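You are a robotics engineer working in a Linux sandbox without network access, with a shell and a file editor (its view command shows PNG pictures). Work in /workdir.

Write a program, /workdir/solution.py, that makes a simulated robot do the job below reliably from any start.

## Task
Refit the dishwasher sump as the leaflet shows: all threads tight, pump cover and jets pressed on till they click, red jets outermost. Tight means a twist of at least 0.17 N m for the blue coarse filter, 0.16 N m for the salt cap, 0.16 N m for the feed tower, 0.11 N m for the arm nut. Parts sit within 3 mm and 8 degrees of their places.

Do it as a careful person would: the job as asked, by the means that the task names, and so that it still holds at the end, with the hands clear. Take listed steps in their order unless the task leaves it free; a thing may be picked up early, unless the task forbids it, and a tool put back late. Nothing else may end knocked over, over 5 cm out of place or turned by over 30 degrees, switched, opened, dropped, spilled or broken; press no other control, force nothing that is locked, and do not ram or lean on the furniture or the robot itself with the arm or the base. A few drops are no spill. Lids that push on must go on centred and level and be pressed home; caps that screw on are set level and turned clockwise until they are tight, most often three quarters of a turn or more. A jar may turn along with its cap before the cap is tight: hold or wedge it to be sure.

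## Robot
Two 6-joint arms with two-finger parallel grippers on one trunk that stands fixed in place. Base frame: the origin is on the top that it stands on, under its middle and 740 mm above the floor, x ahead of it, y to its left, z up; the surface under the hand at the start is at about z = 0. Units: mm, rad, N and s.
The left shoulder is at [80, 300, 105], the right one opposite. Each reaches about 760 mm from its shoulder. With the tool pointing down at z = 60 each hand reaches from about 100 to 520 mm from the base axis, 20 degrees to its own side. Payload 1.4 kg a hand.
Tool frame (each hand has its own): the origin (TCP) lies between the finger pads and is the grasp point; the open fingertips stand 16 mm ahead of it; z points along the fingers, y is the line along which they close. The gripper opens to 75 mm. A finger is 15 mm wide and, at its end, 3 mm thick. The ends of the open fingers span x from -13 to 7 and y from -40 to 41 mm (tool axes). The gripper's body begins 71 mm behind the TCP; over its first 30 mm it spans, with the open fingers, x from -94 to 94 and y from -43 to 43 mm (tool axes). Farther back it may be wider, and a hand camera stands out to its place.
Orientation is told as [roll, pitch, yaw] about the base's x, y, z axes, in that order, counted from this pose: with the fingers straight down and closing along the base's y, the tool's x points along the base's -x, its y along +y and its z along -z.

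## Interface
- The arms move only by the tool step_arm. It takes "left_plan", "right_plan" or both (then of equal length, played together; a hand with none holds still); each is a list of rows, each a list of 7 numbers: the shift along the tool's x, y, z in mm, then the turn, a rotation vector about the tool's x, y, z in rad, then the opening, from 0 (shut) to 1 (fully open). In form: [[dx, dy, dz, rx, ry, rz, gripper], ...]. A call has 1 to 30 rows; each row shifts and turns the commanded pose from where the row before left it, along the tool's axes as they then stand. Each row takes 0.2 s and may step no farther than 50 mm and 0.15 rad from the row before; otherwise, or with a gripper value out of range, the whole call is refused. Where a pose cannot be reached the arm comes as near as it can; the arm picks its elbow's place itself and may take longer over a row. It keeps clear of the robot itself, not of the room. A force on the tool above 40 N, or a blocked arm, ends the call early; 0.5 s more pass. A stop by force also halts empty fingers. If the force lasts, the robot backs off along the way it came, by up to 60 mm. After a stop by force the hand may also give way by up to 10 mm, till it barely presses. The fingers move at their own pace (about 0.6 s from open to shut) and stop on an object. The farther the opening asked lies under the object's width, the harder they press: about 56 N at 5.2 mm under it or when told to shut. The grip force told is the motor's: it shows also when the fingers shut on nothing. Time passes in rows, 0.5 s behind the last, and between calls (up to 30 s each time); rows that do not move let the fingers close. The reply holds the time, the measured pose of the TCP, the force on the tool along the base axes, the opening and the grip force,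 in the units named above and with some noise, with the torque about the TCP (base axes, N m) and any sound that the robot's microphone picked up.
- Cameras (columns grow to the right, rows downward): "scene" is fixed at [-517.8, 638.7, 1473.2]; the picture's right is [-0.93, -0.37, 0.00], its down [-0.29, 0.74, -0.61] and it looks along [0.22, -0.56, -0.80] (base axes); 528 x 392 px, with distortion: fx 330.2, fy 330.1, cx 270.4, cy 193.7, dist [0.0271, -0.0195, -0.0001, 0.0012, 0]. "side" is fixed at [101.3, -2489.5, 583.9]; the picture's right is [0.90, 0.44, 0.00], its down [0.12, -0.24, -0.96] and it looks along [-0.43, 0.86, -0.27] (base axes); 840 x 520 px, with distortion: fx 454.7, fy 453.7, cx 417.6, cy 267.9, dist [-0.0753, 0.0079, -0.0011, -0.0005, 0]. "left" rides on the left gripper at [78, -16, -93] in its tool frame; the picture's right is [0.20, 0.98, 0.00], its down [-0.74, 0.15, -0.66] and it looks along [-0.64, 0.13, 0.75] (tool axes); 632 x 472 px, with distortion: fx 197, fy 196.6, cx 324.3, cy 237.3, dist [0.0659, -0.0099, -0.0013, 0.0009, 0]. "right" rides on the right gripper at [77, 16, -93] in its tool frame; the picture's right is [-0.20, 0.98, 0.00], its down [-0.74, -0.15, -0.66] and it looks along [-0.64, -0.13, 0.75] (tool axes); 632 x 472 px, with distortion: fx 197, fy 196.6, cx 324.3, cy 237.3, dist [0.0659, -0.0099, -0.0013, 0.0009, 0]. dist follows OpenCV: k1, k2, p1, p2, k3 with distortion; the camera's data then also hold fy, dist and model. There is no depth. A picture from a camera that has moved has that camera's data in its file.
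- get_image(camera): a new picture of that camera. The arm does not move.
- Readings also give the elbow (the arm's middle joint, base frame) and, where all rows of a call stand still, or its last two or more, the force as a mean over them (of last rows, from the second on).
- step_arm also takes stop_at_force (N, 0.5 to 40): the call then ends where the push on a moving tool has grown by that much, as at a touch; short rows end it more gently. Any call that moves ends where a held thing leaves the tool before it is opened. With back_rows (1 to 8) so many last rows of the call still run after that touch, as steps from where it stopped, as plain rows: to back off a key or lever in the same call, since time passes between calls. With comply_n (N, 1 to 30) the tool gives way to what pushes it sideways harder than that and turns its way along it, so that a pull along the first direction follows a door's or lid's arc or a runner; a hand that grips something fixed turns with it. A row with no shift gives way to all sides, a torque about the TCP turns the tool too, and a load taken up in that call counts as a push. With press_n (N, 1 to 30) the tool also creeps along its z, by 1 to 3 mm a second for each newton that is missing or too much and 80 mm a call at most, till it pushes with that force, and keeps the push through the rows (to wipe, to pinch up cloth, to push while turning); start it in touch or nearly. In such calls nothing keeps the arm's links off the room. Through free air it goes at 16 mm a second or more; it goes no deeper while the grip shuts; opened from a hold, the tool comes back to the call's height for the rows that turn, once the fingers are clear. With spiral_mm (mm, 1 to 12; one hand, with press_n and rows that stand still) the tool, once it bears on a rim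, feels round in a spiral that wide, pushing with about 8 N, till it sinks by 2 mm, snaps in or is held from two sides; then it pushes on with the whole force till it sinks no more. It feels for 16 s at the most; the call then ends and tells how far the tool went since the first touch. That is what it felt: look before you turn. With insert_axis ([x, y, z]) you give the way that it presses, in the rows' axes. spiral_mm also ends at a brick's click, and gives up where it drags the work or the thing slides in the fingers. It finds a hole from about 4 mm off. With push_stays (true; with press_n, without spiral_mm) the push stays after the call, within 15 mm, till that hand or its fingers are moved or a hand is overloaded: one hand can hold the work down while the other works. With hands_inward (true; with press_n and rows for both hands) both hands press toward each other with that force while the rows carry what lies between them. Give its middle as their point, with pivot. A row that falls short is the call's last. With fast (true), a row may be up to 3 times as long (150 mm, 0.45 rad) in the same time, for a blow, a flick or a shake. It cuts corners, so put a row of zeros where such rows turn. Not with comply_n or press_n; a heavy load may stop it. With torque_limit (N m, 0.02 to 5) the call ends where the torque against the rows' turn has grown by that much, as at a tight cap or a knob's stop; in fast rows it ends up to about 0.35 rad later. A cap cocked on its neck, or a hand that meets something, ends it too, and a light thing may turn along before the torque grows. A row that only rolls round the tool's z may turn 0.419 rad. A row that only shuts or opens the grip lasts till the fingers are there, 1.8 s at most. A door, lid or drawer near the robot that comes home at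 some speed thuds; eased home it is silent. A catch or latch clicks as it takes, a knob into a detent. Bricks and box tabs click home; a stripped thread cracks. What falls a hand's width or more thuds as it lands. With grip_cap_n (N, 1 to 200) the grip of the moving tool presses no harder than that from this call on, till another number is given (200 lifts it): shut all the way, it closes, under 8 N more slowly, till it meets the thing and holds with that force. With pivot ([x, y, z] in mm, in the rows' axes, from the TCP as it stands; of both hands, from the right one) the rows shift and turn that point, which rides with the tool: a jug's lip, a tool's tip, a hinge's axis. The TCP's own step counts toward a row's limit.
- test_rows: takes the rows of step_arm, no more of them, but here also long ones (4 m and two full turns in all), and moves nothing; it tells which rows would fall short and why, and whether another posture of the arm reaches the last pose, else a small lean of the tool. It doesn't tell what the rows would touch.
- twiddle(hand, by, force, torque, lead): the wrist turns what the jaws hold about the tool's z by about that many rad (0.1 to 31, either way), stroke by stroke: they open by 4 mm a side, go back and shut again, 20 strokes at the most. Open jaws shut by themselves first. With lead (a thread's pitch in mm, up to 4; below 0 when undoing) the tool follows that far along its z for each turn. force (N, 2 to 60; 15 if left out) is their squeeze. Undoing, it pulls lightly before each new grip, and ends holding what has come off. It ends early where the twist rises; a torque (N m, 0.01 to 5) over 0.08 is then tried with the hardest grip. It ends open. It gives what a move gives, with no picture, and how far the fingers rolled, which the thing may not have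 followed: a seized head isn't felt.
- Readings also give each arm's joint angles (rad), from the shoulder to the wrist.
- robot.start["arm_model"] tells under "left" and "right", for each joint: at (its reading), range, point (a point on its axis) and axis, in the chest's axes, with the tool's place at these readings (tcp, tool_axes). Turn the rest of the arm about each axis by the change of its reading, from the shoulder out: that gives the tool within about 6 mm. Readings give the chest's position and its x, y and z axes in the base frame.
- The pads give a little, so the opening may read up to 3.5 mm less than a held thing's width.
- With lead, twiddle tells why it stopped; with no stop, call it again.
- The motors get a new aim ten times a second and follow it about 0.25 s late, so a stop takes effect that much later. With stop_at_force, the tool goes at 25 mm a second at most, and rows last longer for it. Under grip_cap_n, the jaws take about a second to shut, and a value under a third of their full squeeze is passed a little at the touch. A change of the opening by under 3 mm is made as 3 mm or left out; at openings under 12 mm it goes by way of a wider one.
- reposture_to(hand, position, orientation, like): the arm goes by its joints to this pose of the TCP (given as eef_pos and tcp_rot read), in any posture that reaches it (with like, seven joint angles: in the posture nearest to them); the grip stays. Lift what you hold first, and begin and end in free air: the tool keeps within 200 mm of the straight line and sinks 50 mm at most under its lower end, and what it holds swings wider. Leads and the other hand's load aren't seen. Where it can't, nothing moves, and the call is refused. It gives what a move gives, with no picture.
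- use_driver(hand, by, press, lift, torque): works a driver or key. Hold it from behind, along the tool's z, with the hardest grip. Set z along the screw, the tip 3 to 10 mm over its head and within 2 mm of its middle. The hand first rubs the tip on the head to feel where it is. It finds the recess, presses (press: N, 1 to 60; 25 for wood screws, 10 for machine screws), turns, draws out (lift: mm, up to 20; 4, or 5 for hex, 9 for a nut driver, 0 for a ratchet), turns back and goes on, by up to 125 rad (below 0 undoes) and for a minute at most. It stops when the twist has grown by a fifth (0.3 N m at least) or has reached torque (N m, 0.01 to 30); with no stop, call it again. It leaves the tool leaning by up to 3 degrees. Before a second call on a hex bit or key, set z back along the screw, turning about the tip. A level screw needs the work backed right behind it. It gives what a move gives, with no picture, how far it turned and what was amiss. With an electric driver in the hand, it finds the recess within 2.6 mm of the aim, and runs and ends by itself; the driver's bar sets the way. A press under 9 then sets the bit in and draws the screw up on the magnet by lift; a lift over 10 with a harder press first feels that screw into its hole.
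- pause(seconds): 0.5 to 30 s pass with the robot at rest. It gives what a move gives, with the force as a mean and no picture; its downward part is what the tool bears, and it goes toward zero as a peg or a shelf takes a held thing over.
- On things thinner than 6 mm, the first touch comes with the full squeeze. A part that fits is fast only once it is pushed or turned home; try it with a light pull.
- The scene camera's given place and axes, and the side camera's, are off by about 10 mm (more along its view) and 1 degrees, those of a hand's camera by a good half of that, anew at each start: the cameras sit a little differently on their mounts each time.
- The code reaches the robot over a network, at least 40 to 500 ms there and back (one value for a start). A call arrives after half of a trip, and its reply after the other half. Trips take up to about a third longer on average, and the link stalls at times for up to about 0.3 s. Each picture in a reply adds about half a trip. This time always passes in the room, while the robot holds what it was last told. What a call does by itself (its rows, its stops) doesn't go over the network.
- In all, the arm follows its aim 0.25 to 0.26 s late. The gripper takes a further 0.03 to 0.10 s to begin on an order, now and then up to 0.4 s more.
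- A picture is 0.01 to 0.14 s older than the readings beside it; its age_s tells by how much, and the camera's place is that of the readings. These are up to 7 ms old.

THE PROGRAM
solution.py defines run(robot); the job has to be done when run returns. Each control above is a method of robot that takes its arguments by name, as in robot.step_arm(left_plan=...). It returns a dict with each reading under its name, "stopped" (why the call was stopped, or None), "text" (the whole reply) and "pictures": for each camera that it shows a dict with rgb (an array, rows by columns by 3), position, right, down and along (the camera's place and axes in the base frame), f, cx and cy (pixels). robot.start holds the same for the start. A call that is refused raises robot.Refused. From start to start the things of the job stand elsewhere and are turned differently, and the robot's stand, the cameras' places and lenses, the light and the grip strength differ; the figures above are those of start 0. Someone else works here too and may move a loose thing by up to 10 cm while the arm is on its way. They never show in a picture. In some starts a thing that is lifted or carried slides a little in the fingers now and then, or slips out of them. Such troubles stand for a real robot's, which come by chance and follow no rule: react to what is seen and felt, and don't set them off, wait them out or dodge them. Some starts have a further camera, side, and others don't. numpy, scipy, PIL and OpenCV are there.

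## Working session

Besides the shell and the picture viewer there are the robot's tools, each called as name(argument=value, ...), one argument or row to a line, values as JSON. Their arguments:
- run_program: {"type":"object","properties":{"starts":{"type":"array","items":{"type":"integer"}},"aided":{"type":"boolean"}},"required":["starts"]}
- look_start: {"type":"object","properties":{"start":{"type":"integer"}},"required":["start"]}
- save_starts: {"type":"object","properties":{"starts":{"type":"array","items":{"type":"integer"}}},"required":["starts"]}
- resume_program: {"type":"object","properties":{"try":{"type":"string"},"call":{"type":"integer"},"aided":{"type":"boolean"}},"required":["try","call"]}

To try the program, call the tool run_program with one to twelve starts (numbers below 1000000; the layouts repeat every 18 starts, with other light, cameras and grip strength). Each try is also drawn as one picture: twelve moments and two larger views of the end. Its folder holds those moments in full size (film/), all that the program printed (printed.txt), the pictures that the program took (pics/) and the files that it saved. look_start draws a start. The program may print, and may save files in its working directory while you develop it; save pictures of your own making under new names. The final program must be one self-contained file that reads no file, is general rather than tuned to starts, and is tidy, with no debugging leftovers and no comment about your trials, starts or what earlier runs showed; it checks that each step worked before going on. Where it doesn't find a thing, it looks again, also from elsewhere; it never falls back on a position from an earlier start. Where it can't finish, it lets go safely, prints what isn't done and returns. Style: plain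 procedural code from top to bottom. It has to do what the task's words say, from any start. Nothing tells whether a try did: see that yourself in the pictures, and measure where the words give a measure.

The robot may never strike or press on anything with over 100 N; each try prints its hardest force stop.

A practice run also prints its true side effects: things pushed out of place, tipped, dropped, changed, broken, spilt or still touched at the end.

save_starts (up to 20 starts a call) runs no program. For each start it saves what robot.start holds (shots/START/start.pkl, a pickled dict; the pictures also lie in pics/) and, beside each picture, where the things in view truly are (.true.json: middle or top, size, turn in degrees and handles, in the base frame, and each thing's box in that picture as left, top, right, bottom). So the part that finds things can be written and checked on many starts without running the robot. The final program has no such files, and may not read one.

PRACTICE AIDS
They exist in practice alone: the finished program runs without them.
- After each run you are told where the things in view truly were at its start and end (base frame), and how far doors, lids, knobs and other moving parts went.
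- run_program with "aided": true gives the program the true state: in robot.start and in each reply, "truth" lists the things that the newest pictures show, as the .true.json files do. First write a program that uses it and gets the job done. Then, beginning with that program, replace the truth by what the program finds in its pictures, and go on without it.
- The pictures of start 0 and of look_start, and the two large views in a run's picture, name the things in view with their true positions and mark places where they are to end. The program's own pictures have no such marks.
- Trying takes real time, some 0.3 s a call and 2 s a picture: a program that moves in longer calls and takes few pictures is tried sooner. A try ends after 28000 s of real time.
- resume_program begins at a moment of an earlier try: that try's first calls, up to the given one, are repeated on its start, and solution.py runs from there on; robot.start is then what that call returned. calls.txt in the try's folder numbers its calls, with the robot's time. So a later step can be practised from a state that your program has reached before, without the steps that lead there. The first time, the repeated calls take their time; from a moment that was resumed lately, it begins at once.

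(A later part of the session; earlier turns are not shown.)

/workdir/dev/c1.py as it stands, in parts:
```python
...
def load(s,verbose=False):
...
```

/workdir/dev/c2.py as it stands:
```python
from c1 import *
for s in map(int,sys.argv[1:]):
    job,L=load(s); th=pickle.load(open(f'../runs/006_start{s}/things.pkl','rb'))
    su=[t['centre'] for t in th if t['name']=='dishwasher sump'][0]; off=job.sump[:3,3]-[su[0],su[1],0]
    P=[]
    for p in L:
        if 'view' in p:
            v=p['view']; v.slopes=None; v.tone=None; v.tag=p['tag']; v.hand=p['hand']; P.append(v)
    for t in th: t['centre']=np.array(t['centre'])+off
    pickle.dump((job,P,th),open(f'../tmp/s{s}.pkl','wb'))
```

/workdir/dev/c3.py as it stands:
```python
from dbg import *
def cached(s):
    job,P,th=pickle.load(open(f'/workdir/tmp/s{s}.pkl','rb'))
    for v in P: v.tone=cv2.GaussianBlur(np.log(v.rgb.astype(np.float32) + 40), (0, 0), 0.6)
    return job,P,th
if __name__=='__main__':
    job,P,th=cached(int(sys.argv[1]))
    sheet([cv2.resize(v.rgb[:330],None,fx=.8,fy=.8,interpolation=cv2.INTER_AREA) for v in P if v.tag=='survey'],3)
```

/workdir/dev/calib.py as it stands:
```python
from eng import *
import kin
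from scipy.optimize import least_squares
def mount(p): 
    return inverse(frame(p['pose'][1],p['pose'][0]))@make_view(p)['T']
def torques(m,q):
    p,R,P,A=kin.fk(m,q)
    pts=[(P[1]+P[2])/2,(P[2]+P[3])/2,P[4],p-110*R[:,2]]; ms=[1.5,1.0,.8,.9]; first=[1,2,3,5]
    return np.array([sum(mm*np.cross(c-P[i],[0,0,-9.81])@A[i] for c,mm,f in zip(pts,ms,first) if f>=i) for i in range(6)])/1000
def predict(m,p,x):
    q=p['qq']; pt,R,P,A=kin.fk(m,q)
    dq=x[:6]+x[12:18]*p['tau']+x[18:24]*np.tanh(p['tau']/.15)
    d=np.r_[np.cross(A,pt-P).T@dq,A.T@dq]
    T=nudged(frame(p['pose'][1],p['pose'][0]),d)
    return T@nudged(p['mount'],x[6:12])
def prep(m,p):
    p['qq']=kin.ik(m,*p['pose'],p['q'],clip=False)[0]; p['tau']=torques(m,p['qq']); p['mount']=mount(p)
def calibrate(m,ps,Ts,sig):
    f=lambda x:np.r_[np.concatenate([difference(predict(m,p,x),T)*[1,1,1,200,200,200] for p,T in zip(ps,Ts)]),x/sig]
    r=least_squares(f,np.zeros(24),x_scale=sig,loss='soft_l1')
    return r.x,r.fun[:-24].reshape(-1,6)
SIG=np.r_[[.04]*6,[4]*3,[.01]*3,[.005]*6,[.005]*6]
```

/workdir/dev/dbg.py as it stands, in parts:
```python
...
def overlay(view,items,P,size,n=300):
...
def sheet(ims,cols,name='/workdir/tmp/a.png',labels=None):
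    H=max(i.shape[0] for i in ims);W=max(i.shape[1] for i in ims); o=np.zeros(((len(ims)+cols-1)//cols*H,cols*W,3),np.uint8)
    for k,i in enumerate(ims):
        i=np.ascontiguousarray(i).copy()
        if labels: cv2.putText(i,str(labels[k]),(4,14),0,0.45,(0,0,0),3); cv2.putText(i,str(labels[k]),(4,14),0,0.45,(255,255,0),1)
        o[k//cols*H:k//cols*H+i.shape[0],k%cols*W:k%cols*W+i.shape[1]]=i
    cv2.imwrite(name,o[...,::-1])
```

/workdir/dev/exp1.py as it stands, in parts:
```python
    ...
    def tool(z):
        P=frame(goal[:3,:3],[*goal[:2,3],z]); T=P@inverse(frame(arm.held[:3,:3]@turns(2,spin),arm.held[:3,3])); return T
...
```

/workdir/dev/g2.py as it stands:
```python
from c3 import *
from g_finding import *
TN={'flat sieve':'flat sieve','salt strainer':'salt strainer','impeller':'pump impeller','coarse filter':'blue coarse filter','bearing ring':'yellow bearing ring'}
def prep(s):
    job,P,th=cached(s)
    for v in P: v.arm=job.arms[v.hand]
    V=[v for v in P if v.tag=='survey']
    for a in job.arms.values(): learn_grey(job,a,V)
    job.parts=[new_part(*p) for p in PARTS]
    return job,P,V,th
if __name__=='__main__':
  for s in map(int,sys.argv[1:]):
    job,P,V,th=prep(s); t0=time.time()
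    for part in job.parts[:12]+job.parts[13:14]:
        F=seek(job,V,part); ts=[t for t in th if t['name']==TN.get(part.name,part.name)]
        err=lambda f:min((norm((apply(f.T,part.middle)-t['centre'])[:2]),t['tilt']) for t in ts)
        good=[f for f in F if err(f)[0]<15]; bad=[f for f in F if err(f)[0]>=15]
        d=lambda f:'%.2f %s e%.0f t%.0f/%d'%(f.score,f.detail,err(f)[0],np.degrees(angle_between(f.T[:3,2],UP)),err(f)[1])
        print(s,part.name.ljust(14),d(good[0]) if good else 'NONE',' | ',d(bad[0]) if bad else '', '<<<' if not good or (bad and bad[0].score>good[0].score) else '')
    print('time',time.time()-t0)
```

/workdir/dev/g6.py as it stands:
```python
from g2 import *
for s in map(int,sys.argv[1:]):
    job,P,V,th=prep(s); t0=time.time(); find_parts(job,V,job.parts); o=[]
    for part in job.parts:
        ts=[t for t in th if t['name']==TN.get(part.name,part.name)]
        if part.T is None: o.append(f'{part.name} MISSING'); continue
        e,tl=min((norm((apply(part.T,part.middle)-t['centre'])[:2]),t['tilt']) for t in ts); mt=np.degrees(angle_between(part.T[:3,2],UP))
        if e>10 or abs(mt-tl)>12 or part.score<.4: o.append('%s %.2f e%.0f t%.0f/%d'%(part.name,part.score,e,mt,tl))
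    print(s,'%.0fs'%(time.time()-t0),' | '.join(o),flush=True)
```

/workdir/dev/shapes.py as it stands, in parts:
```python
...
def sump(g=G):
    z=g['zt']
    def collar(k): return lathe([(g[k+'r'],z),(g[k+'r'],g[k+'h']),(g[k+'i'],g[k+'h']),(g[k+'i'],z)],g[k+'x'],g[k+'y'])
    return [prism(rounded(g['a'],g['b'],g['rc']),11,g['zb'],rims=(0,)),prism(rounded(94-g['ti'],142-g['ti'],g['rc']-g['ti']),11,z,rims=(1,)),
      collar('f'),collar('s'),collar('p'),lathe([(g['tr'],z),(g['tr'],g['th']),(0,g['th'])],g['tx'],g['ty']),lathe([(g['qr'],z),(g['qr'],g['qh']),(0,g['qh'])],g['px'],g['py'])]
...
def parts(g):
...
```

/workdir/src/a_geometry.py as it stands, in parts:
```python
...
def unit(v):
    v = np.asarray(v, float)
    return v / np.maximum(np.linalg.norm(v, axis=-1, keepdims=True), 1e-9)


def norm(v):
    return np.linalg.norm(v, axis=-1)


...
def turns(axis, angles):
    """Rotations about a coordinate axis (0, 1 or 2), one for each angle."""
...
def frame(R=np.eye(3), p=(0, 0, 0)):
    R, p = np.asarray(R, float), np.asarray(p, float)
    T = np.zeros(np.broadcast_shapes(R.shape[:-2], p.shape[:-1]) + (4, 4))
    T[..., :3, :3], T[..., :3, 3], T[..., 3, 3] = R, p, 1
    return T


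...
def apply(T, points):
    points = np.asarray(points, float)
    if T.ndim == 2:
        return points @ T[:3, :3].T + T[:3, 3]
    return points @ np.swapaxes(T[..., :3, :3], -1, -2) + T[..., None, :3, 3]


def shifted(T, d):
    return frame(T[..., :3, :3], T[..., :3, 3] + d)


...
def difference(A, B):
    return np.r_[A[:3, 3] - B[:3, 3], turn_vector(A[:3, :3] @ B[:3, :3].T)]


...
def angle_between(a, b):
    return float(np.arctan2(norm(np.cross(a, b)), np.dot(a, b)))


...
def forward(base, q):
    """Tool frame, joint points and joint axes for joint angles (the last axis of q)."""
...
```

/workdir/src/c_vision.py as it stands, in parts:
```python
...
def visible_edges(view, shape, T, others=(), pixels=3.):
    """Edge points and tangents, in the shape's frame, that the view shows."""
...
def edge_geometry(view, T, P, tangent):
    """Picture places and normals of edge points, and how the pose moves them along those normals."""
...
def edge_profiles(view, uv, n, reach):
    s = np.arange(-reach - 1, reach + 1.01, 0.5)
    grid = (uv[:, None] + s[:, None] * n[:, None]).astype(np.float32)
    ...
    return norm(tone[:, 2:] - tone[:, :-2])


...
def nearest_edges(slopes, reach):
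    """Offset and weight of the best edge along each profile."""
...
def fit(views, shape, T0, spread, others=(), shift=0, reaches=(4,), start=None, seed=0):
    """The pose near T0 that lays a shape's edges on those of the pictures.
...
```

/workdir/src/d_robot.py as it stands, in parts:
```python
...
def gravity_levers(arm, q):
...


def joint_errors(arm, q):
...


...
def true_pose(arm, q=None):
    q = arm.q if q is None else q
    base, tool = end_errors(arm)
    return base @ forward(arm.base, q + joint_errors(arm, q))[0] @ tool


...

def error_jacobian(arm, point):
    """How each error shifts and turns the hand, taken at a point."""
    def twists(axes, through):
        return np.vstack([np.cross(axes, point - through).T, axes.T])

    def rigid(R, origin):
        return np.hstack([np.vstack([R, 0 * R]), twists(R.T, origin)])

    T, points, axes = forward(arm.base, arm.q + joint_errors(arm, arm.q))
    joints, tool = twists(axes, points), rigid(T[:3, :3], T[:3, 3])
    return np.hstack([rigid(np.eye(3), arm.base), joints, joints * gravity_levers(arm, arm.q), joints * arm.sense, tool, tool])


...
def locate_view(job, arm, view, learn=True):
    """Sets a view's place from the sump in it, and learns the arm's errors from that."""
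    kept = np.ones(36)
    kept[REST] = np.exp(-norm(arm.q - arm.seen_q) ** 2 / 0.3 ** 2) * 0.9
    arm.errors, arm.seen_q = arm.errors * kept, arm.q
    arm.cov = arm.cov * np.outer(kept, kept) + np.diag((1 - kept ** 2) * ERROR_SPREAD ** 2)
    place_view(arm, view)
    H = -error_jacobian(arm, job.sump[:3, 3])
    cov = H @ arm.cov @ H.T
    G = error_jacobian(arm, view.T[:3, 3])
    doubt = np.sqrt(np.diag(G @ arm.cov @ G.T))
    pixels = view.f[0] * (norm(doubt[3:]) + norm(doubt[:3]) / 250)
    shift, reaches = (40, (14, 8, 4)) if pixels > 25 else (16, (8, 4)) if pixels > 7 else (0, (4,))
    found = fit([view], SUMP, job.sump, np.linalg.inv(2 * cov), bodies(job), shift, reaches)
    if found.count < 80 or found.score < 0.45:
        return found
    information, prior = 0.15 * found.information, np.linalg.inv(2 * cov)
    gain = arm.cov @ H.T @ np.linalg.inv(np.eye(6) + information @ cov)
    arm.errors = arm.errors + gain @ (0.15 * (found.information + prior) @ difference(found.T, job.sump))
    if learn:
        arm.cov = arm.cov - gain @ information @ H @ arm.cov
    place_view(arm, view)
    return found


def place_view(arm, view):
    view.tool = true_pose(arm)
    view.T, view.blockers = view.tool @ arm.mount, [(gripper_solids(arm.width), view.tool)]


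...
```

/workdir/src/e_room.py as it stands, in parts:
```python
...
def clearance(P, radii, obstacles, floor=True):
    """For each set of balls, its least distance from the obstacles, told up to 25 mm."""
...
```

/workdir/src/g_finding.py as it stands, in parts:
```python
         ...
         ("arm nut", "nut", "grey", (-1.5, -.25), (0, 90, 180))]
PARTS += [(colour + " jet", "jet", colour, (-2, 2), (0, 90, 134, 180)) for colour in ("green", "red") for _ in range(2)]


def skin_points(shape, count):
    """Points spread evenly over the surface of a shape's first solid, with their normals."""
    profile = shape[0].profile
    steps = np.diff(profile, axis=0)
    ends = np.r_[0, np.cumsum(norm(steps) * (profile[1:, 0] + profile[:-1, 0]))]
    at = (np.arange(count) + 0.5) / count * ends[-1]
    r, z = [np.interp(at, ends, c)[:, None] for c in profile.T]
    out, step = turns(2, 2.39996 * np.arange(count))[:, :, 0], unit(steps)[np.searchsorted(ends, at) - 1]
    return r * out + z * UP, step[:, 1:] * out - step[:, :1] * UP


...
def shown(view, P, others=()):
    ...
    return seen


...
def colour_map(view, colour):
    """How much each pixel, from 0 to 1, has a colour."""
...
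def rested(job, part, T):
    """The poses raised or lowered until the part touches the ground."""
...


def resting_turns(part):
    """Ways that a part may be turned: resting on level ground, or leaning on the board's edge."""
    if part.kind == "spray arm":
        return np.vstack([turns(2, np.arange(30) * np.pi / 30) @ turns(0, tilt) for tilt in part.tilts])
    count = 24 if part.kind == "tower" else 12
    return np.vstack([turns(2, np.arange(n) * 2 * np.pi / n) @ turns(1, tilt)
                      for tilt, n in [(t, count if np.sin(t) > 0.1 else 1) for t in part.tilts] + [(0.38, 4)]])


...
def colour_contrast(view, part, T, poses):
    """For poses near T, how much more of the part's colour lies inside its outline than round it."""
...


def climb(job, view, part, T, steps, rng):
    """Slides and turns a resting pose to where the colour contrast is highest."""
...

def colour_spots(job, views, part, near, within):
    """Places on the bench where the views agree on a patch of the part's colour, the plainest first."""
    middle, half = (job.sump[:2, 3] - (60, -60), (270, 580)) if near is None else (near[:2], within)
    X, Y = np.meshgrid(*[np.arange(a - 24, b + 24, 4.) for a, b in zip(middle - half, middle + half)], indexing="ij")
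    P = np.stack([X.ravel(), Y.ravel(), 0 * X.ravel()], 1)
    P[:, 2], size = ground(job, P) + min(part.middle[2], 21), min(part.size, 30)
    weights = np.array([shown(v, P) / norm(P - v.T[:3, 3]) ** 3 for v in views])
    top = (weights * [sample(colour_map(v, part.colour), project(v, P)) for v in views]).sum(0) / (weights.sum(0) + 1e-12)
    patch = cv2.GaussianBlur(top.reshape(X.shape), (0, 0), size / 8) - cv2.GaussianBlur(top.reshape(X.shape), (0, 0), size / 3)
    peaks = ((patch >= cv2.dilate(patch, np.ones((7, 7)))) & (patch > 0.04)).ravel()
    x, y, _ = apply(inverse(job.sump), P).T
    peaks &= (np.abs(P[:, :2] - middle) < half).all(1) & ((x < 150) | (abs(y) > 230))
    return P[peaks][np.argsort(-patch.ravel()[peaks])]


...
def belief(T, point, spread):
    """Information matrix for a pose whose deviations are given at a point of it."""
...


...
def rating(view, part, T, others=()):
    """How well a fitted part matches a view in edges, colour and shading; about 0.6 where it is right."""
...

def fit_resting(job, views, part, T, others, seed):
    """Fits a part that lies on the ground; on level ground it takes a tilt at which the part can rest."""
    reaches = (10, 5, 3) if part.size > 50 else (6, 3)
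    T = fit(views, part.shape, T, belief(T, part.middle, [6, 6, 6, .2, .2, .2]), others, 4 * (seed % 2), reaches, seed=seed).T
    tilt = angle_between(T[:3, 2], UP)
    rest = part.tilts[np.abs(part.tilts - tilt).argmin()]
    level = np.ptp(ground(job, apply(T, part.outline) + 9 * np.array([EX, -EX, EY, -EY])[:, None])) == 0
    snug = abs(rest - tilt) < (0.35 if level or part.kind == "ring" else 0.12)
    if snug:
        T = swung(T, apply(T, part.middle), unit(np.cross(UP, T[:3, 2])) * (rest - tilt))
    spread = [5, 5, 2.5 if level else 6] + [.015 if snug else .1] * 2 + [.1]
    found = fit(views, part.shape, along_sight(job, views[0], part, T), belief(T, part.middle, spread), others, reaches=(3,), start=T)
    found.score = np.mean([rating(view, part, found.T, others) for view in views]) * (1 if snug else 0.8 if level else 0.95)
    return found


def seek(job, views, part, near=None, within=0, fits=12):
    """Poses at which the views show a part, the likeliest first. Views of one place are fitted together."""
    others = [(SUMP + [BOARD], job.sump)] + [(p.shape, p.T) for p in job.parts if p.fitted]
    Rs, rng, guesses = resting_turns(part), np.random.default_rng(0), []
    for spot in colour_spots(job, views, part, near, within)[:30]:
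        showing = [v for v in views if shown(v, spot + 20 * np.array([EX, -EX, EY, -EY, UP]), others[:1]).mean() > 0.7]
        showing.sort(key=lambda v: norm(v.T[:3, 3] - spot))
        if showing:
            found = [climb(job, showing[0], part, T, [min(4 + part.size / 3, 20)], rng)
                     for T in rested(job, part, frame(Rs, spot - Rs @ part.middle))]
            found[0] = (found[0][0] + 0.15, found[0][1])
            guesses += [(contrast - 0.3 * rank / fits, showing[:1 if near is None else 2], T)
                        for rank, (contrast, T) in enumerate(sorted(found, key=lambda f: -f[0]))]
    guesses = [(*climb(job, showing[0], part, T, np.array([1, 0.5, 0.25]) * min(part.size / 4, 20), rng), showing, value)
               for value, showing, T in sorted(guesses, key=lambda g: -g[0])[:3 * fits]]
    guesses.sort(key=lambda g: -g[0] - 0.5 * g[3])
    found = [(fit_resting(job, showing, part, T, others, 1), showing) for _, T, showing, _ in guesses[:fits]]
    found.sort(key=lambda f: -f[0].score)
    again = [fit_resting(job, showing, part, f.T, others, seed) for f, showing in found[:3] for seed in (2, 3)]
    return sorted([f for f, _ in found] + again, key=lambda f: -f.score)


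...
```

View /workdir/tmp/a.png

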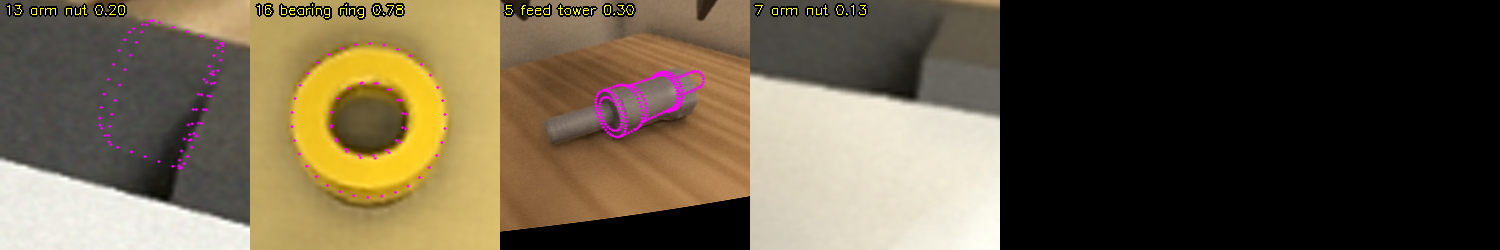

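```bash
cd /workdir; python - <<'E'
s=open('src/g_finding.py').read()
a=s.index('def seek'); 
s=s[:a]+'''def seek(job, views, part, near=None, within=0, fits=3):
    """Poses at which the views show a part, the likeliest first. Views of one place are fitted together."""
    others = [(SUMP + [BOARD], job.sump)] + [(p.shape, p.T) for p in job.parts if p.fitted]
    Rs, rng, found = resting_turns(part), np.random.default_rng(0), []
    step = min(4 + part.size / 3, 22)
    spots = [spot for spot in colour_spots(job, views, part, near, within) if not taken(job, part, spot[None], 4)]
    for spot in spots[:16]:
        around = spot + min(part.size, 70) * np.array([EX, -EX, EY, -EY, UP / 2, 0 * UP])
        worth = [shown(v, around, others[:1]).mean() ** 3 / norm(v.T[:3, 3] - spot) for v in views]
        showing = [views[i] for i in np.argsort(worth)[::-1][:1 if near is None else 2] if worth[i] > 0.4 * max(worth)]
        if not showing:
            continue
        guesses = [climb(job, showing[0], part, T, [step], rng) for T in rested(job, part, frame(Rs, spot - Rs @ part.middle))]
        guesses = guesses[:1] + sorted(guesses[1:], key=lambda g: -g[0])[:2 * fits]
        guesses = [climb(job, showing[0], part, T, [step, step / 2, step / 4], rng) for _, T in guesses]
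        guesses = guesses[:1] + sorted(guesses[1:], key=lambda g: -g[0])[:fits]
        found += [(fit_resting(job, showing, part, T, others, 1), showing) for contrast, T in guesses if contrast > 0.3]
    found.sort(key=lambda f: -f[0].score)
    again = [fit_resting(job, showing, part, f.T, others, seed) for f, showing in found[:3] for seed in (2, 3)]
    found = sorted([f for f, _ in found] + again, key=lambda f: -f.score)
    return [f for f in found if not taken(job, part, apply(f.T, part.skin), 0)]


def taken(job, part, points, margin):
    """Whether the towel, an arm's foot, or another part that was seen well, is where the points are."""
    known = [(p.shape, p.T) for p in job.parts if p is not part and p.T is not None and p.score > SURE]
    return np.mean(clearance(points[:, None], 0, known + [([TOWEL], job.sump), (POSTS, np.eye(4))], floor=False) < margin) > 0.3


def find_parts(job, views, parts):
    """Finds the parts, those that are easiest to tell first, and notes where else each might be."""
    for part in parts:
        part.T, part.score = None, 0.
    found = {}
    for part in sorted(parts, key=lambda p: (-p.size * (p.kind != "fine filter") - 12 * (p.kind == "jet"))):
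        earlier = [f for f in found.get(part.name, []) if not taken(job, part, apply(f.T, part.skin), 3)]
        found[part.name] = earlier or seek(job, views, part, fits=6 if part.size > 50 else 3)
        part.places = [apply(f.T, part.middle) for f in found[part.name]]
        if part.places:
            part.T, part.score = found[part.name][0].T, found[part.name][0].score
'''
s=s.replace("def skin_points","SURE = 0.5\n\n\ndef skin_points",1).replace("for _ in range(2)]\n\n\nSURE","for _ in range(2)]\nSURE")
s=s.replace('''    return np.vstack([turns(2, np.arange(n) * 2 * np.pi / n) @ turns(1, tilt)
                      for tilt, n in [(t, count if np.sin(t) > 0.1 else 1) for t in part.tilts] + [(0.38, 4)]])''','''    return np.vstack([turns(2, np.arange(n) * 2 * np.pi / n) @ turns(1, tilt)
                      for tilt, n in [(t, count if np.sin(t) > 0.1 else 1) for t in part.tilts] + [(0.38, 4)]])''')
s=s.replace('''(0.35 if level or part.kind == "ring" else 0.12)''','''(0.35 if level else 0.12) or np.hypot(*(T[:2, 3] - apply(job.sump, PEG.at)[:2])) < 10''')
open('src/g_finding.py','w').write(s)
E
cd dev; (python g6.py 1 2 4 5 6 7 > ../tmp/o1.txt &  python g6.py 11 12 13 14 16 17 > ../tmp/o2.txt; wait); cat ../tmp/o1.txt ../tmp/o2.txt; cat > g7.py <<'E'
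from g2 import *
job,P,V,th=prep(5); part=job.parts[7]; v=[v for v in P if v.tag=='feed tower'][0]; t=[t for t in th if t['name']=='feed tower'][0]
find_parts(job,V,[part]); print(apply(part.T,part.middle),t['centre'],part.T[:3,2]); f=fit([v],part.shape,part.T,belief(part.T,part.middle,[15,15,10,.1,.1,.1]),shift=20,reaches=(10,5,3)); print(apply(f.T,part.middle),f.score,rating(v,part,f.T),colour_contrast(v,part,f.T,f.T))
print(colour_spots(job,[v],part,t['centre'],50))
sheet([overlay(v,[(part.shape,f.T)],t['centre'],200,400),v.rgb,(colour_map(v,'grey')[...,None]*[255,255,255]).astype(np.uint8)],3)
E
python g7.py
```

```text
1 39s coarse filter 0.57 e9 t27/0 | feed tower 0.39 e2 t91/91
2 37s red jet 0.62 e1 t134/0
4 39s green jet 0.57 e3 t134/90
5 37s fine filter 0.49 e14 t90/24 | red jet 0.63 e2 t134/0
6 38s green jet 0.57 e3 t134/90
7 39s red jet 0.54 e5 t0/134
11 39s fine filter 0.28 e225 t83/0
12 38s 
13 38s 
14 39s red jet 0.64 e4 t134/90
16 40s coarse filter 0.57 e14 t82/82 | green jet 0.39 e6 t134/0 | red jet 0.35 e12 t134/90
17 37s red jet 0.56 e1 t134/0
[539.2 727.2  17.9] [539.  722.6  17. ] [-1.   0.3 -0. ]
[537.6 725.   28.9] 0.5569898828340484 0.643986027387042 0.933728
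[[553.  736.6  21. ]]
```

View /workdir/tmp/a.png

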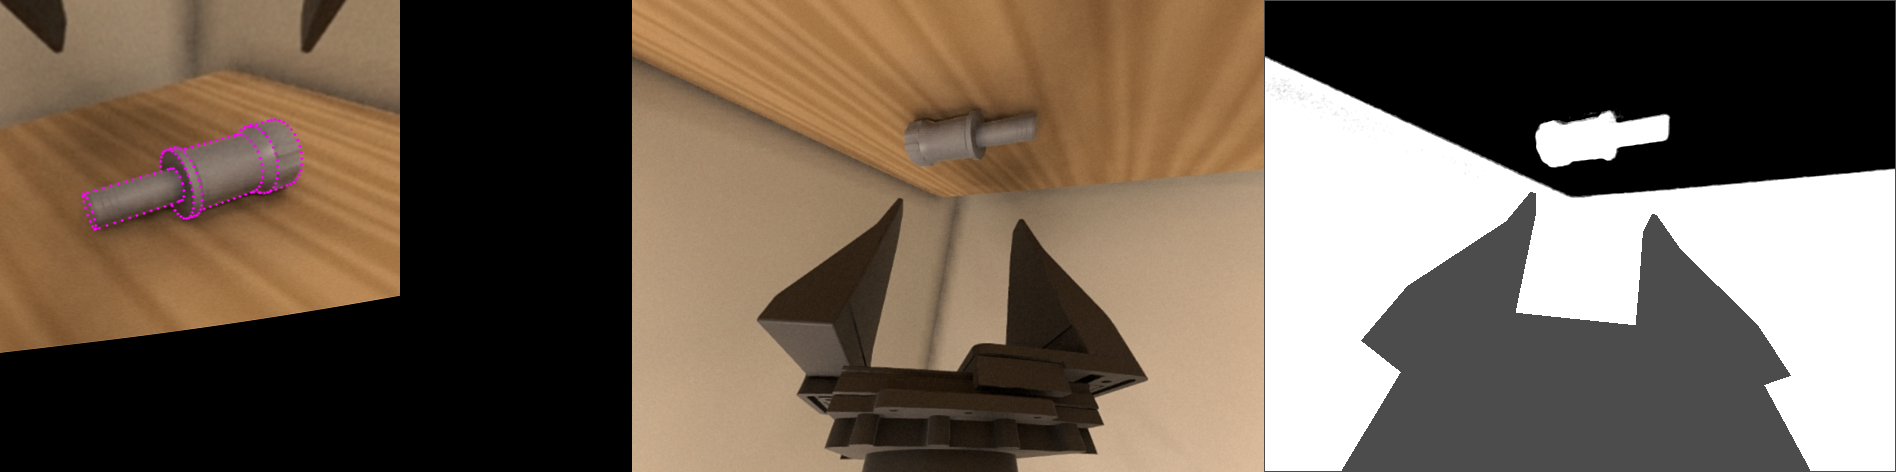

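```bash
cd /workdir; python - <<'E'
s=open('src/g_finding.py').read()
s=s.replace("weights = np.array([shown(v, P) / norm","weights = np.array([shown(v, P, well_known(job, part)) / norm")
s=s.replace('''    known = [(p.shape, p.T) for p in job.parts if p is not part and p.T is not None and p.score > SURE]
    return np.mean(clearance(points[:, None], 0, known + [([TOWEL], job.sump), (POSTS, np.eye(4))], floor=False) < margin) > 0.3
''','''    known = well_known(job, part) + [([TOWEL], job.sump), (POSTS, np.eye(4))]
    return np.mean(clearance(points[:, None], 0, known, floor=False) < margin) > 0.3
''')
s=s.replace("def colour_spots",'''def well_known(job, without):
    return [(p.shape, p.T) for p in job.parts if p is not without and p.T is not None and p.score > SURE]


def colour_spots''')
s=s.replace("    T = fit(views, part.shape, T, belief(T, part.middle, [6, 6, 6, .2, .2, .2])","    doubt = height_doubt(views[0], T[:3, 3])\n    T = fit(views, part.shape, T, belief(T, part.middle, [6 + doubt] * 3 + [.2] * 3)")
s=s.replace("spread = [5, 5, 2.5 if level else 6]","spread = [4 + doubt, 4 + doubt, doubt + (1 if level else 5)]")
s=s.replace("def fit_resting",'''def height_doubt(view, point):
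    """By how much, in mm, the height at which a view shows a point may be off."""
    h = error_jacobian(view.arm, point, view.q)[2]
    return float(np.sqrt(h @ view.arm.cov @ h))


def fit_resting''')
open('src/g_finding.py','w').write(s)
s=open('src/d_robot.py').read()
s=s.replace('''def error_jacobian(arm, point):''','''def error_jacobian(arm, point, q):''').replace("forward(arm.base, arm.q + joint_errors(arm, arm.q))\n    joints","forward(arm.base, q + joint_errors(arm, q))\n    joints").replace("joints * gravity_levers(arm, arm.q)","joints * gravity_levers(arm, q)").replace("error_jacobian(arm, job.sump[:3, 3])","error_jacobian(arm, job.sump[:3, 3], arm.q)").replace("error_jacobian(arm, view.T[:3, 3])","error_jacobian(arm, view.T[:3, 3], arm.q)")
s=s.replace("    view.tool = true_pose(arm)\n","    view.arm, view.q, view.tool = arm, arm.q, true_pose(arm)\n")
open('src/d_robot.py','w').write(s)
s=open('dev/c2.py').read().replace("v.hand=p['hand'];","v.hand=p['hand']; v.arm=None;"); open('dev/c2.py','w').write(s)
E
cd dev; (python c2.py 1 2 4 5 6 7 & python c2.py 11 12 13 14 16 17; wait) >/dev/null; cat > g8.py <<'E'
from g2 import *
for s in map(int,sys.argv[1:]):
    job,P,V,th=prep(s); o=[]
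    for v in P:
        ts=[t for t in th if t['name']==v.tag]
        if not ts: continue
        t=min(ts,key=lambda t:norm(v.tool[:3,3]-t['centre'])); me=[p for p in job.parts if TN.get(p.name,p.name)==v.tag][0]
        F=seek(job,[v],me,t['centre'],50,fits=12)
        if not F: o.append(me.kind+' NONE'); continue
        e=apply(F[0].T,me.middle)-t['centre']; d=height_doubt(v,t['centre']); mt=np.degrees(angle_between(F[0].T[:3,2],UP))
        if abs(e[2])>2.5 or F[0].score<.5 or abs(mt-t['tilt'])>8: o.append('%s %.2f %s d%.1f t%.0f/%d'%(me.kind,F[0].score,e.round(),d,mt,t['tilt']))
    print(s,' | '.join(o),flush=True)
E
(python g8.py 1 2 4 5 6 7 > ../tmp/o1.txt &  python g8.py 11 12 13 14 16 17 > ../tmp/o2.txt; wait); cat ../tmp/o1.txt ../tmp/o2.txt; python g6.py 11
```

```text
1 nut 0.65 [-3.  2.  6.] d1.7 t0/0 | tower 0.73 [-2.  3.  3.] d1.2 t92/91 | impeller 0.63 [-3. -2.  4.] d1.6 t25/27 | jet 0.65 [-1.  1.  3.] d2.4 t0/0 | pump cover 0.71 [-1. -2.  3.] d1.2 t0/0
2 tower 0.43 [-2.  1.  2.] d1.5 t92/91 | salt cap 0.68 [-6. -5.  5.] d1.9 t16/16
4 fine filter 0.67 [-2.  0.  3.] d1.8 t1/0 | jet 0.81 [-2.  0.  4.] d1.3 t134/134
5 sieve 0.71 [-1.  1.  3.] d1.2 t0/0 | coarse filter 0.57 [0. 1. 3.] d1.9 t1/0 | tower 0.64 [-1.  3. 11.] d3.9 t91/91 | salt cap 0.69 [-4. -5.  3.] d1.5 t16/16 | pump cover 0.76 [-2. -5.  3.] d1.3 t0/0
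6 nut 0.60 [-3.  1.  3.] d1.1 t0/0 | fine filter 0.59 [-4.  1.  3.] d2.2 t90/90 | jet 0.69 [-2. -1.  4.] d1.6 t0/0 | salt cap 0.74 [-3. -2.  4.] d1.4 t0/0
7 nut 0.13 [ 22. -37.   6.] d1.4 t90/0 | fine filter 0.66 [-1.  1.  3.] d1.4 t1/0 | tower 0.55 [13.  5. 12.] d2.1 t82/80
11 fine filter NONE | pump cover 0.82 [-1. -3.  3.] d1.3 t0/0 | jet 0.81 [-1. -1.  3.] d1.8 t0/0
12 tower 0.44 [-1.  1.  1.] d1.1 t0/0 | fine filter 0.59 [-1.  2.  3.] d2.1 t90/90 | salt cap 0.64 [-3. -2.  3.] d1.8 t24/24
13 nut 0.19 [  1. -10.   5.] d2.0 t90/0 | fine filter 0.74 [-1.  2.  4.] d2.5 t19/20 | tower 0.63 [-1.  4.  4.] d2.0 t81/80 | jet 0.75 [-1. -0.  3.] d1.2 t0/0
14 nut 0.53 [-2.  1.  3.] d1.2 t23/23 | jet 0.76 [-1. -2.  5.] d1.5 t0/0
16 fine filter 0.47 [-3.  0. -2.] d2.0 t18/18 | coarse filter 0.68 [-1.  2.  6.] d2.1 t82/82
17 coarse filter 0.58 [-3. -3.  6.] d2.5 t82/82 | fine filter 0.60 [-2. -1.  3.] d1.8 t1/0 | nut 0.65 [-2. -0.  3.] d1.9 t0/0 | jet 0.66 [-4. -7.  4.] d2.1 t0/0 | jet 0.60 [-6. -7.  9.] d2.2 t0/0
11 43s 
```

```bash
cd /workdir/dev; cat > g9.py <<'E'
from c3 import *
np.set_printoptions(precision=3)
A=[]
for s in (1,2,4,5,6,7,11,12,13,14,16,17):
    job,P,th=cached(s)
    for a in job.arms.values():
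        A.append(np.r_[a.errors,np.sqrt(np.diag(a.cov))])
A=np.array(A)
for n,sl in (('base',BASE),('offset',OFFSET),('sag',SAG),('back',BACKLASH),('tool',TOOL)):
    print(n,'mean',A[:,:36][:,sl].mean(0),'sd',A[:,:36][:,sl].std(0),'post',A[:,36:][:,sl].mean(0),'prior',ERROR_SPREAD[sl])
print(A[:,:36][:,SAG][:,1:5])
job,P,th=cached(7)
for v in P:
    if v.tag=='feed tower': print(v.q,v.tool)
E
python g9.py; sed -n 1,64p t8.py
```

```text
base mean [ 1.47   1.199 -2.762 -0.002 -0.01   0.001] sd [7.912 4.845 1.582 0.006 0.004 0.005] post [1.489 1.551 2.735 0.005 0.006 0.024] prior [20.    20.     6.     0.012  0.012  0.04 ]
offset mean [ 0.     0.005 -0.009  0.007  0.003 -0.   ] sd [0.003 0.006 0.005 0.033 0.022 0.04 ] post [0.024 0.011 0.012 0.01  0.006 0.007] prior [0.03  0.03  0.03  0.045 0.045 0.045]
sag mean [ 0.     0.007 -0.001  0.006  0.     0.   ] sd [0.    0.006 0.001 0.011 0.001 0.   ] post [0.    0.014 0.016 0.036 0.04  0.01 ] prior [0.    0.018 0.016 0.04  0.04  0.01 ]
back mean [-0.  0.  0. -0.  0. -0.] sd [0. 0. 0. 0. 0. 0.] post [0.001 0.001 0.001 0.001 0.001 0.001] prior [0.001 0.001 0.001 0.001 0.001 0.001]
tool mean [-0.183  0.323  0.014  0.001  0.001 -0.   ] sd [0.283 0.422 0.185 0.001 0.001 0.001] post [1.303 1.28  1.433 0.006 0.005 0.006] prior [1.5   1.5   1.5   0.006 0.006 0.006]
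[[ 0.009  0.     0.009  0.   ]
 [-0.001  0.     0.02   0.   ]
 [ 0.008 -0.002 -0.     0.   ]
 [ 0.014  0.001  0.004 -0.   ]
 [ 0.003 -0.001 -0.001  0.   ]
 [ 0.011 -0.002 -0.021 -0.001]
 [ 0.002 -0.001  0.004  0.   ]
 [ 0.007 -0.001  0.014 -0.   ]
 [-0.01   0.001  0.013  0.   ]
 [ 0.018 -0.002 -0.002 -0.   ]
 [ 0.012 -0.002  0.015  0.   ]
 [ 0.008  0.002  0.019  0.   ]
 [ 0.007 -0.001  0.006 -0.   ]
 [ 0.009 -0.001  0.009 -0.   ]
 [ 0.    -0.     0.017  0.   ]
 [ 0.014 -0.     0.009 -0.   ]
 [ 0.011 -0.002 -0.006  0.003]
 [ 0.008 -0.001  0.022 -0.   ]
 [ 0.    -0.002  0.019 -0.001]
 [ 0.012  0.    -0.    -0.   ]
 [ 0.009 -0.002  0.02  -0.001]
 [-0.002 -0.001 -0.007  0.   ]
 [ 0.011 -0.001  0.008  0.   ]
 [ 0.013 -0.003 -0.017 -0.   ]]
[0.395 0.7   0.504 1.474 0.059 0.006] [[ -0.837  -0.365   0.408 485.79 ]
 [ -0.357   0.929   0.1   472.449]
 [ -0.416  -0.062  -0.907 211.583]
 [  0.      0.      0.      1.   ]]
from ba import *
from calib import *
from scipy.optimize import minimize
D=pickle.load(open('../runs/005_start0/log.pkl','rb')); L=D['pics']
cams,g,items,X=pickle.load(open('cams3.pkl','rb'))
def links(m,q):
    R=np.eye(3); out=[]
    for i in range(6):
        out.append(R); R=R@kin.rodr(m['ax'][i]*(q[i]-m['at'][i]))
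    return out
def feats(m,p):
    q=p['qq']; pt,R,P,A=kin.fk(m,q); C=make_view(p)['T']; c=C[:3,3]; Rs=links(m,q)
    tw=lambda a,o:np.r_[np.cross(a,c-o),a]
    Jq=np.array([tw(A[i],P[i]) for i in range(6)]).T
    F={}
    F['off']=Jq
    F['mountp']=np.vstack([C[:3,:3],np.zeros((3,3))]); F['mountr']=np.array([tw(a,c) for a in C[:3,:3].T]).T
    F['basep']=np.vstack([np.eye(3),np.zeros((3,3))]); F['baser']=np.array([tw(a,P[0]) for a in np.eye(3)]).T
    F['linkp']=np.hstack([np.vstack([r,np.zeros((3,3))]) for r in Rs[1:]])
    F['linkr']=np.array([tw(a,P[i]) for i in range(1,6) for a in Rs[i].T]).T
    F['flex']=(Jq*p['tau'])[:,1:3]; F['flexw']=(Jq*p['tau'])[:,3:5]
    F['play']=Jq*np.tanh(p['tau']/.1)
    F['dir']=Jq*p['dir']
    F['lag']=Jq*p['lag']
    F['scale']=Jq*(q-m['at'])
    F['sin2']=np.hstack([Jq*np.sin(2*q),Jq*np.cos(2*q)])
    return F
data={}
for h in ('left','right'):
    m=D['m'][h]; mv=[x for x in D['moves'] if x['h']==h]; prev=m['at']; rows=[]
    for k,x in zip([k for k in cams if L[k]['hand']==h],mv):
        p=L[k]; prep(m,p); p['dir']=np.tanh((p['qq']-prev)*50); prev=p['qq']; p['lag']=kin.ik(m,*x['cmd'],p['qq'],clip=False)[0]-p['qq']
        if k in (19,20,21,22): continue
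        rows.append((feats(m,p),difference(cams[k],make_view(p)['T'])))
    data[h]=rows
names=list(rows[0][0]); s0=dict(off=.04,mountp=3,mountr=.01,basep=4,baser=.01,linkp=1,linkr=.005,flex=.003,flexw=.01,play=.003,dir=.002,lag=.1,scale=.01,sin2=.003)
W=np.array([1,1,1,200,200,200.])
def nll(x,show=False):
    tot=0
    for h,rows in data.items():
        A=np.vstack([W[:,None]*np.hstack([F[n]*np.exp(s) for n,s in zip(names,x)]) for F,y in rows]); y=np.concatenate([W*y for F,y in rows])
        K=A@A.T+np.diag(np.tile(np.repeat(np.exp(2*x[-2:]),3),len(rows)))
        al=np.linalg.solve(K,y); tot+=.5*y@al+.5*np.linalg.slogdet(K)[1]
        if show:
            th=A.T@al; i=0
            for n,s in zip(names,x):
                k=rows[0][0][n].shape[1]; print(h,n,th[i:i+k]*np.exp(s)*(1 if n[-1]=='p' or n=='lag' else 57.3)); i+=k
            print('rms',(y-A@th).reshape(-1,6).std(0))
    return tot
r=minimize(nll,np.log([s0[n] for n in names]+[.5,.5]),method='L-BFGS-B',bounds=[(-10,3)]*(len(names)+2))
print(dict(zip(names+['np','nr'],np.exp(r.x).round(4).tolist()))); nll(r.x,True)
```

```bash
cd /workdir/dev; cat > g10.py <<'E'
from g2 import *
A=[]
for s in (1,2,4,5,6,7,11,12,13,14,16,17):
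    job,P,V,th=prep(s)
    for v in P:
        ts=[t for t in th if t['name']==v.tag]
        if not ts: continue
        t=min(ts,key=lambda t:norm(v.tool[:3,3]-t['centre'])); me=[p for p in job.parts if TN.get(p.name,p.name)==v.tag][0]
        if t['tilt']>0 or me.kind=='spray arm': continue
        T=frame(p=[*t['centre'][:2],t['foot_top_z'][0]])
        f=fit([v],me.shape,T,[10,10,10,.01,.01,.01],shift=12,reaches=(5,3))
        if f.score>.5: A.append((me.kind,*(T[:2,3]-job.sump[:2,3]),*(f.T[:3,3]-T[:3,3]),norm(v.T[:2,3]-v.arm.base[:2]),v.arm.side,f.score,*unit(T[:3,3]-v.T[:3,3])))
pickle.dump(A,open('../tmp/A.pkl','wb'))
K=sorted({a[0] for a in A}); X=np.array([a[1:] for a in A]); np.set_printoptions(precision=2)
for k in K:
    m=np.array([a[0]==k for a in A]); print(k.ljust(14),m.sum(),'xy',X[m,:2].mean(0),'err',X[m,2:5].mean(0),X[m,2:5].std(0),'score',X[m,7].mean().round(2))
D=np.c_[np.ones(len(X)),X[:,0]/100,abs(X[:,1])/100]
for j in (2,3,4): c=np.linalg.lstsq(D,X[:,j]*(np.sign(X[:,1]) if j==3 else 1),rcond=None)[0]; print(c)
E
python g10.py
```

```text
coarse filter  9 xy [-59.22 363.67] err [-0.55  1.4  -0.05] [1.13 0.59 1.06] score 0.55
fine filter    7 xy [ 15.71 361.  ] err [-1.33  0.52  2.84] [0.54 0.77 0.87] score 0.6
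impeller       9 xy [-205. -142.] err [-0.52 -0.75 -0.48] [0.63 0.81 1.13] score 0.67
jet            40 xy [  17.9  -290.05] err [-1.63 -1.55  3.19] [1.22 2.   1.7 ] score 0.67
nut            9 xy [-213.22  256.89] err [-2.03  0.35  3.83] [0.99 1.06 1.98] score 0.61
pump cover     9 xy [-184.22 -265.33] err [-1.33 -1.71  2.37] [0.73 1.28 0.86] score 0.64
ring           12 xy [-147.  235.] err [-1.13  1.07  0.53] [0.81 0.27 1.2 ] score 0.68
salt cap       9 xy [ -31.67 -336.67] err [-1.45 -1.9   2.85] [1.03 1.11 0.85] score 0.66
sieve          12 xy [ 27.33 235.  ] err [-0.96  1.17  1.81] [0.42 0.41 0.53] score 0.68
strainer       12 xy [ -32.42 -202.58] err [-0.15 -0.79  0.26] [0.44 0.3  0.59] score 0.75
[ 0.34  0.18 -0.54]
[-0.25  0.01  0.54]
[-0.49  0.12  0.95]
```

```bash
cd /workdir/dev; cat > g11.py <<'E'
from g2 import *
import collections
np.set_printoptions(precision=2)
D=collections.defaultdict(list)
if not os.path.exists('../tmp/D.pkl'):
  for s in (1,2,4,5,6,7,11,12,13,14,16,17):
    job,P,V,th=prep(s)
    for v in P:
        ts=[t for t in th if t['name']==v.tag]
        if not ts: continue
        t=min(ts,key=lambda t:norm(v.tool[:3,3]-t['centre'])); me=[p for p in job.parts if TN.get(p.name,p.name)==v.tag][0]
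        if me.kind=='spray arm' or norm(v.T[:3,3]-t['centre'])>215: continue
        F=seek(job,[v],me,t['centre'],50,fits=12)
        if not F or F[0].score<.4: continue
        T=F[0].T; c=t['centre'].copy()
        if t['tilt']==0: c[2]=t['foot_top_z'][0]+me.middle[2]; T=frame(p=c-me.middle)
        T0=shifted(T,c-apply(T,me.middle)); v.colours=v.slopes=None
        D[me.kind].append((v,T0,F[0].T,t['tilt'],me.middle))
  pickle.dump(D,open('../tmp/D.pkl','wb'))
D=pickle.load(open('../tmp/D.pkl','rb'))
for k,L in D.items():
    sh=SHAPES[k]; pr=sh[0].profile; p0=pr.copy(); n=len(pr); Ts=[l[2] for l in L]
    for it in range(8):
        H=np.eye(2*n)/.7**2; b=-(pr-p0).ravel()/.7**2; sc=[]; es=[]
        for i in range(n):
            if p0[i,0]==0: H[2*i,2*i]+=1e4
            if p0[i,1]==0: H[2*i+1,2*i+1]+=1e4
            for j in range(i):
                for c in (0,1):
                    if p0[i,c]==p0[j,c] and (j==i-1 or (p0[i]==p0[j]).all() or k=='fine filter' and c==0):
                        e=np.zeros(2*n); e[2*i+c]=1; e[2*j+c]=-1; H+=1e3*np.outer(e,e); b-=1e3*e*(pr[i,c]-pr[j,c])
        for m,(v,T0,_,tilt,mid) in enumerate(L):
            prior=belief(T0,mid,[1.2,1.2,1.2]+[.012 if tilt==0 else .1]*3)
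            f=fit([v],sh,T0,prior,reaches=(2,) if it==0 else (),start=Ts[m]); T=Ts[m]=f.T; sc.append(f.score); es.append(apply(T,mid)-apply(T0,mid))
            P,tg=visible_edges(v,sh,T); uv,nn,J=edge_geometry(v,T,P,tg); off,w=nearest_edges(edge_profiles(v,uv,nn,2),2); w=.3*w/(1+(off/.7)**2)
            rz=np.c_[np.hypot(P[:,0],P[:,1]),P[:,2]]; d=np.diff(pr,axis=0); t=(((rz[:,None]-pr[:-1])*d).sum(-1)/((d*d).sum(-1)+1e-9)).clip(0,1); seg=norm(rz[:,None]-pr[:-1]-t[...,None]*d).argmin(1); t=t[np.arange(len(P)),seg]
            G=J[:,:3]@T[:3,:3]; g=np.c_[(G*unit(P*(1,1,0))).sum(1),G[:,2]]; K=np.zeros((len(P),n,2)); K[np.arange(len(P)),seg]+=g*(1-t)[:,None]; K[np.arange(len(P)),seg+1]+=g*t[:,None]; K=K.reshape(len(P),-1)
            A=(J.T*w)@J+prior; B=(K.T*w)@J; r=J.T@(w*off)-prior@difference(T,T0)
            H+=(K.T*w)@K-B@np.linalg.solve(A,B.T); b+=K.T@(w*off)-B@np.linalg.solve(A,r)
        pr+=np.linalg.solve(H,b).reshape(n,2)
        if it==0: s0=np.mean(sc),np.mean(es,0)
    print(k,len(L),'%.2f->%.2f'%(s0[0],np.mean(sc)),s0[1],np.mean(es,0),[tuple(x) for x in pr.round(1).tolist()])
E
python g11.py
```

```text
ring 11 0.67->0.71 [-0.85  1.06  0.05] [-0.61  1.15 -0.03] [(8.4, 0.0), (16.2, 0.0), (16.2, 8.3), (8.4, 8.3), (8.4, 0.0)]
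nut 10 0.59->0.52 [-0.94  0.86  0.48] [-0.81  0.97  0.04] [(0.0, 15.0), (8.3, 15.0), (8.3, 0.0), (15.3, 0.0), (15.3, 16.7), (12.3, 20.1), (0.0, 20.1)]
tower 10 0.55->0.57 [-0.91  1.67  1.72] [-0.7   1.85  1.27] [(0.0, 12.0), (13.1, 12.0), (13.1, -0.0), (18.5, -0.0), (18.5, 15.2), (15.3, 22.9), (15.3, 58.3), (17.1, 58.3), (17.1, 62.4), (8.1, 62.4), (8.1, 103.8), (-0.0, 103.8)]
sieve 11 0.68->0.70 [-0.87  1.15  1.57] [-0.22  1.39  0.31] [(27.0, 0.0), (52.5, 0.0), (52.5, 1.7), (29.8, 1.7), (29.8, 15.6), (27.0, 15.6), (27.0, 0.0)]
fine filter 9 0.55->0.57 [-1.32  1.19  1.16] [-0.89  1.46  0.35] [(20.0, 0.0), (23.1, 0.0), (23.1, 7.9), (23.1, 34.0), (23.1, 41.6), (20.0, 41.6), (20.0, 34.1), (20.0, 7.9), (20.0, 0.0)]
coarse filter 10 0.54->0.51 [-0.8   1.54  0.86] [-0.59  1.69  0.44] [(0.0, 0.0), (19.0, 0.0), (19.0, 41.1), (25.2, 41.1), (25.2, 51.7), (0.0, 51.7)]
impeller 12 0.66->0.56 [-0.74 -0.97  0.04] [-0.69 -0.99  0.07] [(0.0, 0.0), (17.1, 0.0), (17.1, 3.4), (7.0, 3.4), (7.0, 26.8), (0.0, 26.8)]
jet 45 0.64->0.70 [-0.09 -1.45  0.11] [ 0.04 -1.41  0.02] [(0.0, 10.0), (4.2, 10.0), (4.2, 0.0), (7.9, -0.0), (7.9, 13.4), (4.1, 18.0), (1.4, 18.0), (1.4, 12.0), (0.0, 12.0)]
salt cap 12 0.63->0.61 [-1.31 -2.37  1.56] [-0.57 -2.45 -0.07] [(0.0, 27.0), (22.5, 27.0), (22.5, -0.0), (26.5, -0.0), (26.5, 28.6), (24.6, 31.3), (9.3, 31.3), (0.0, 31.2)]
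strainer 12 0.75->0.76 [-0.11 -0.75  0.06] [ 0.1  -0.72 -0.04] [(0.0, 0.0), (18.2, 0.0), (18.2, 24.5), (14.8, 24.5), (14.8, 3.8), (-0.0, 3.8)]
pump cover 12 0.62->0.58 [-0.87 -1.51  1.3 ] [-0.31 -1.27 -0.08] [(0.0, 30.0), (22.3, 30.0), (22.3, -0.0), (25.7, -0.0), (25.7, 30.0), (24.2, 33.1), (0.0, 33.1)]
```

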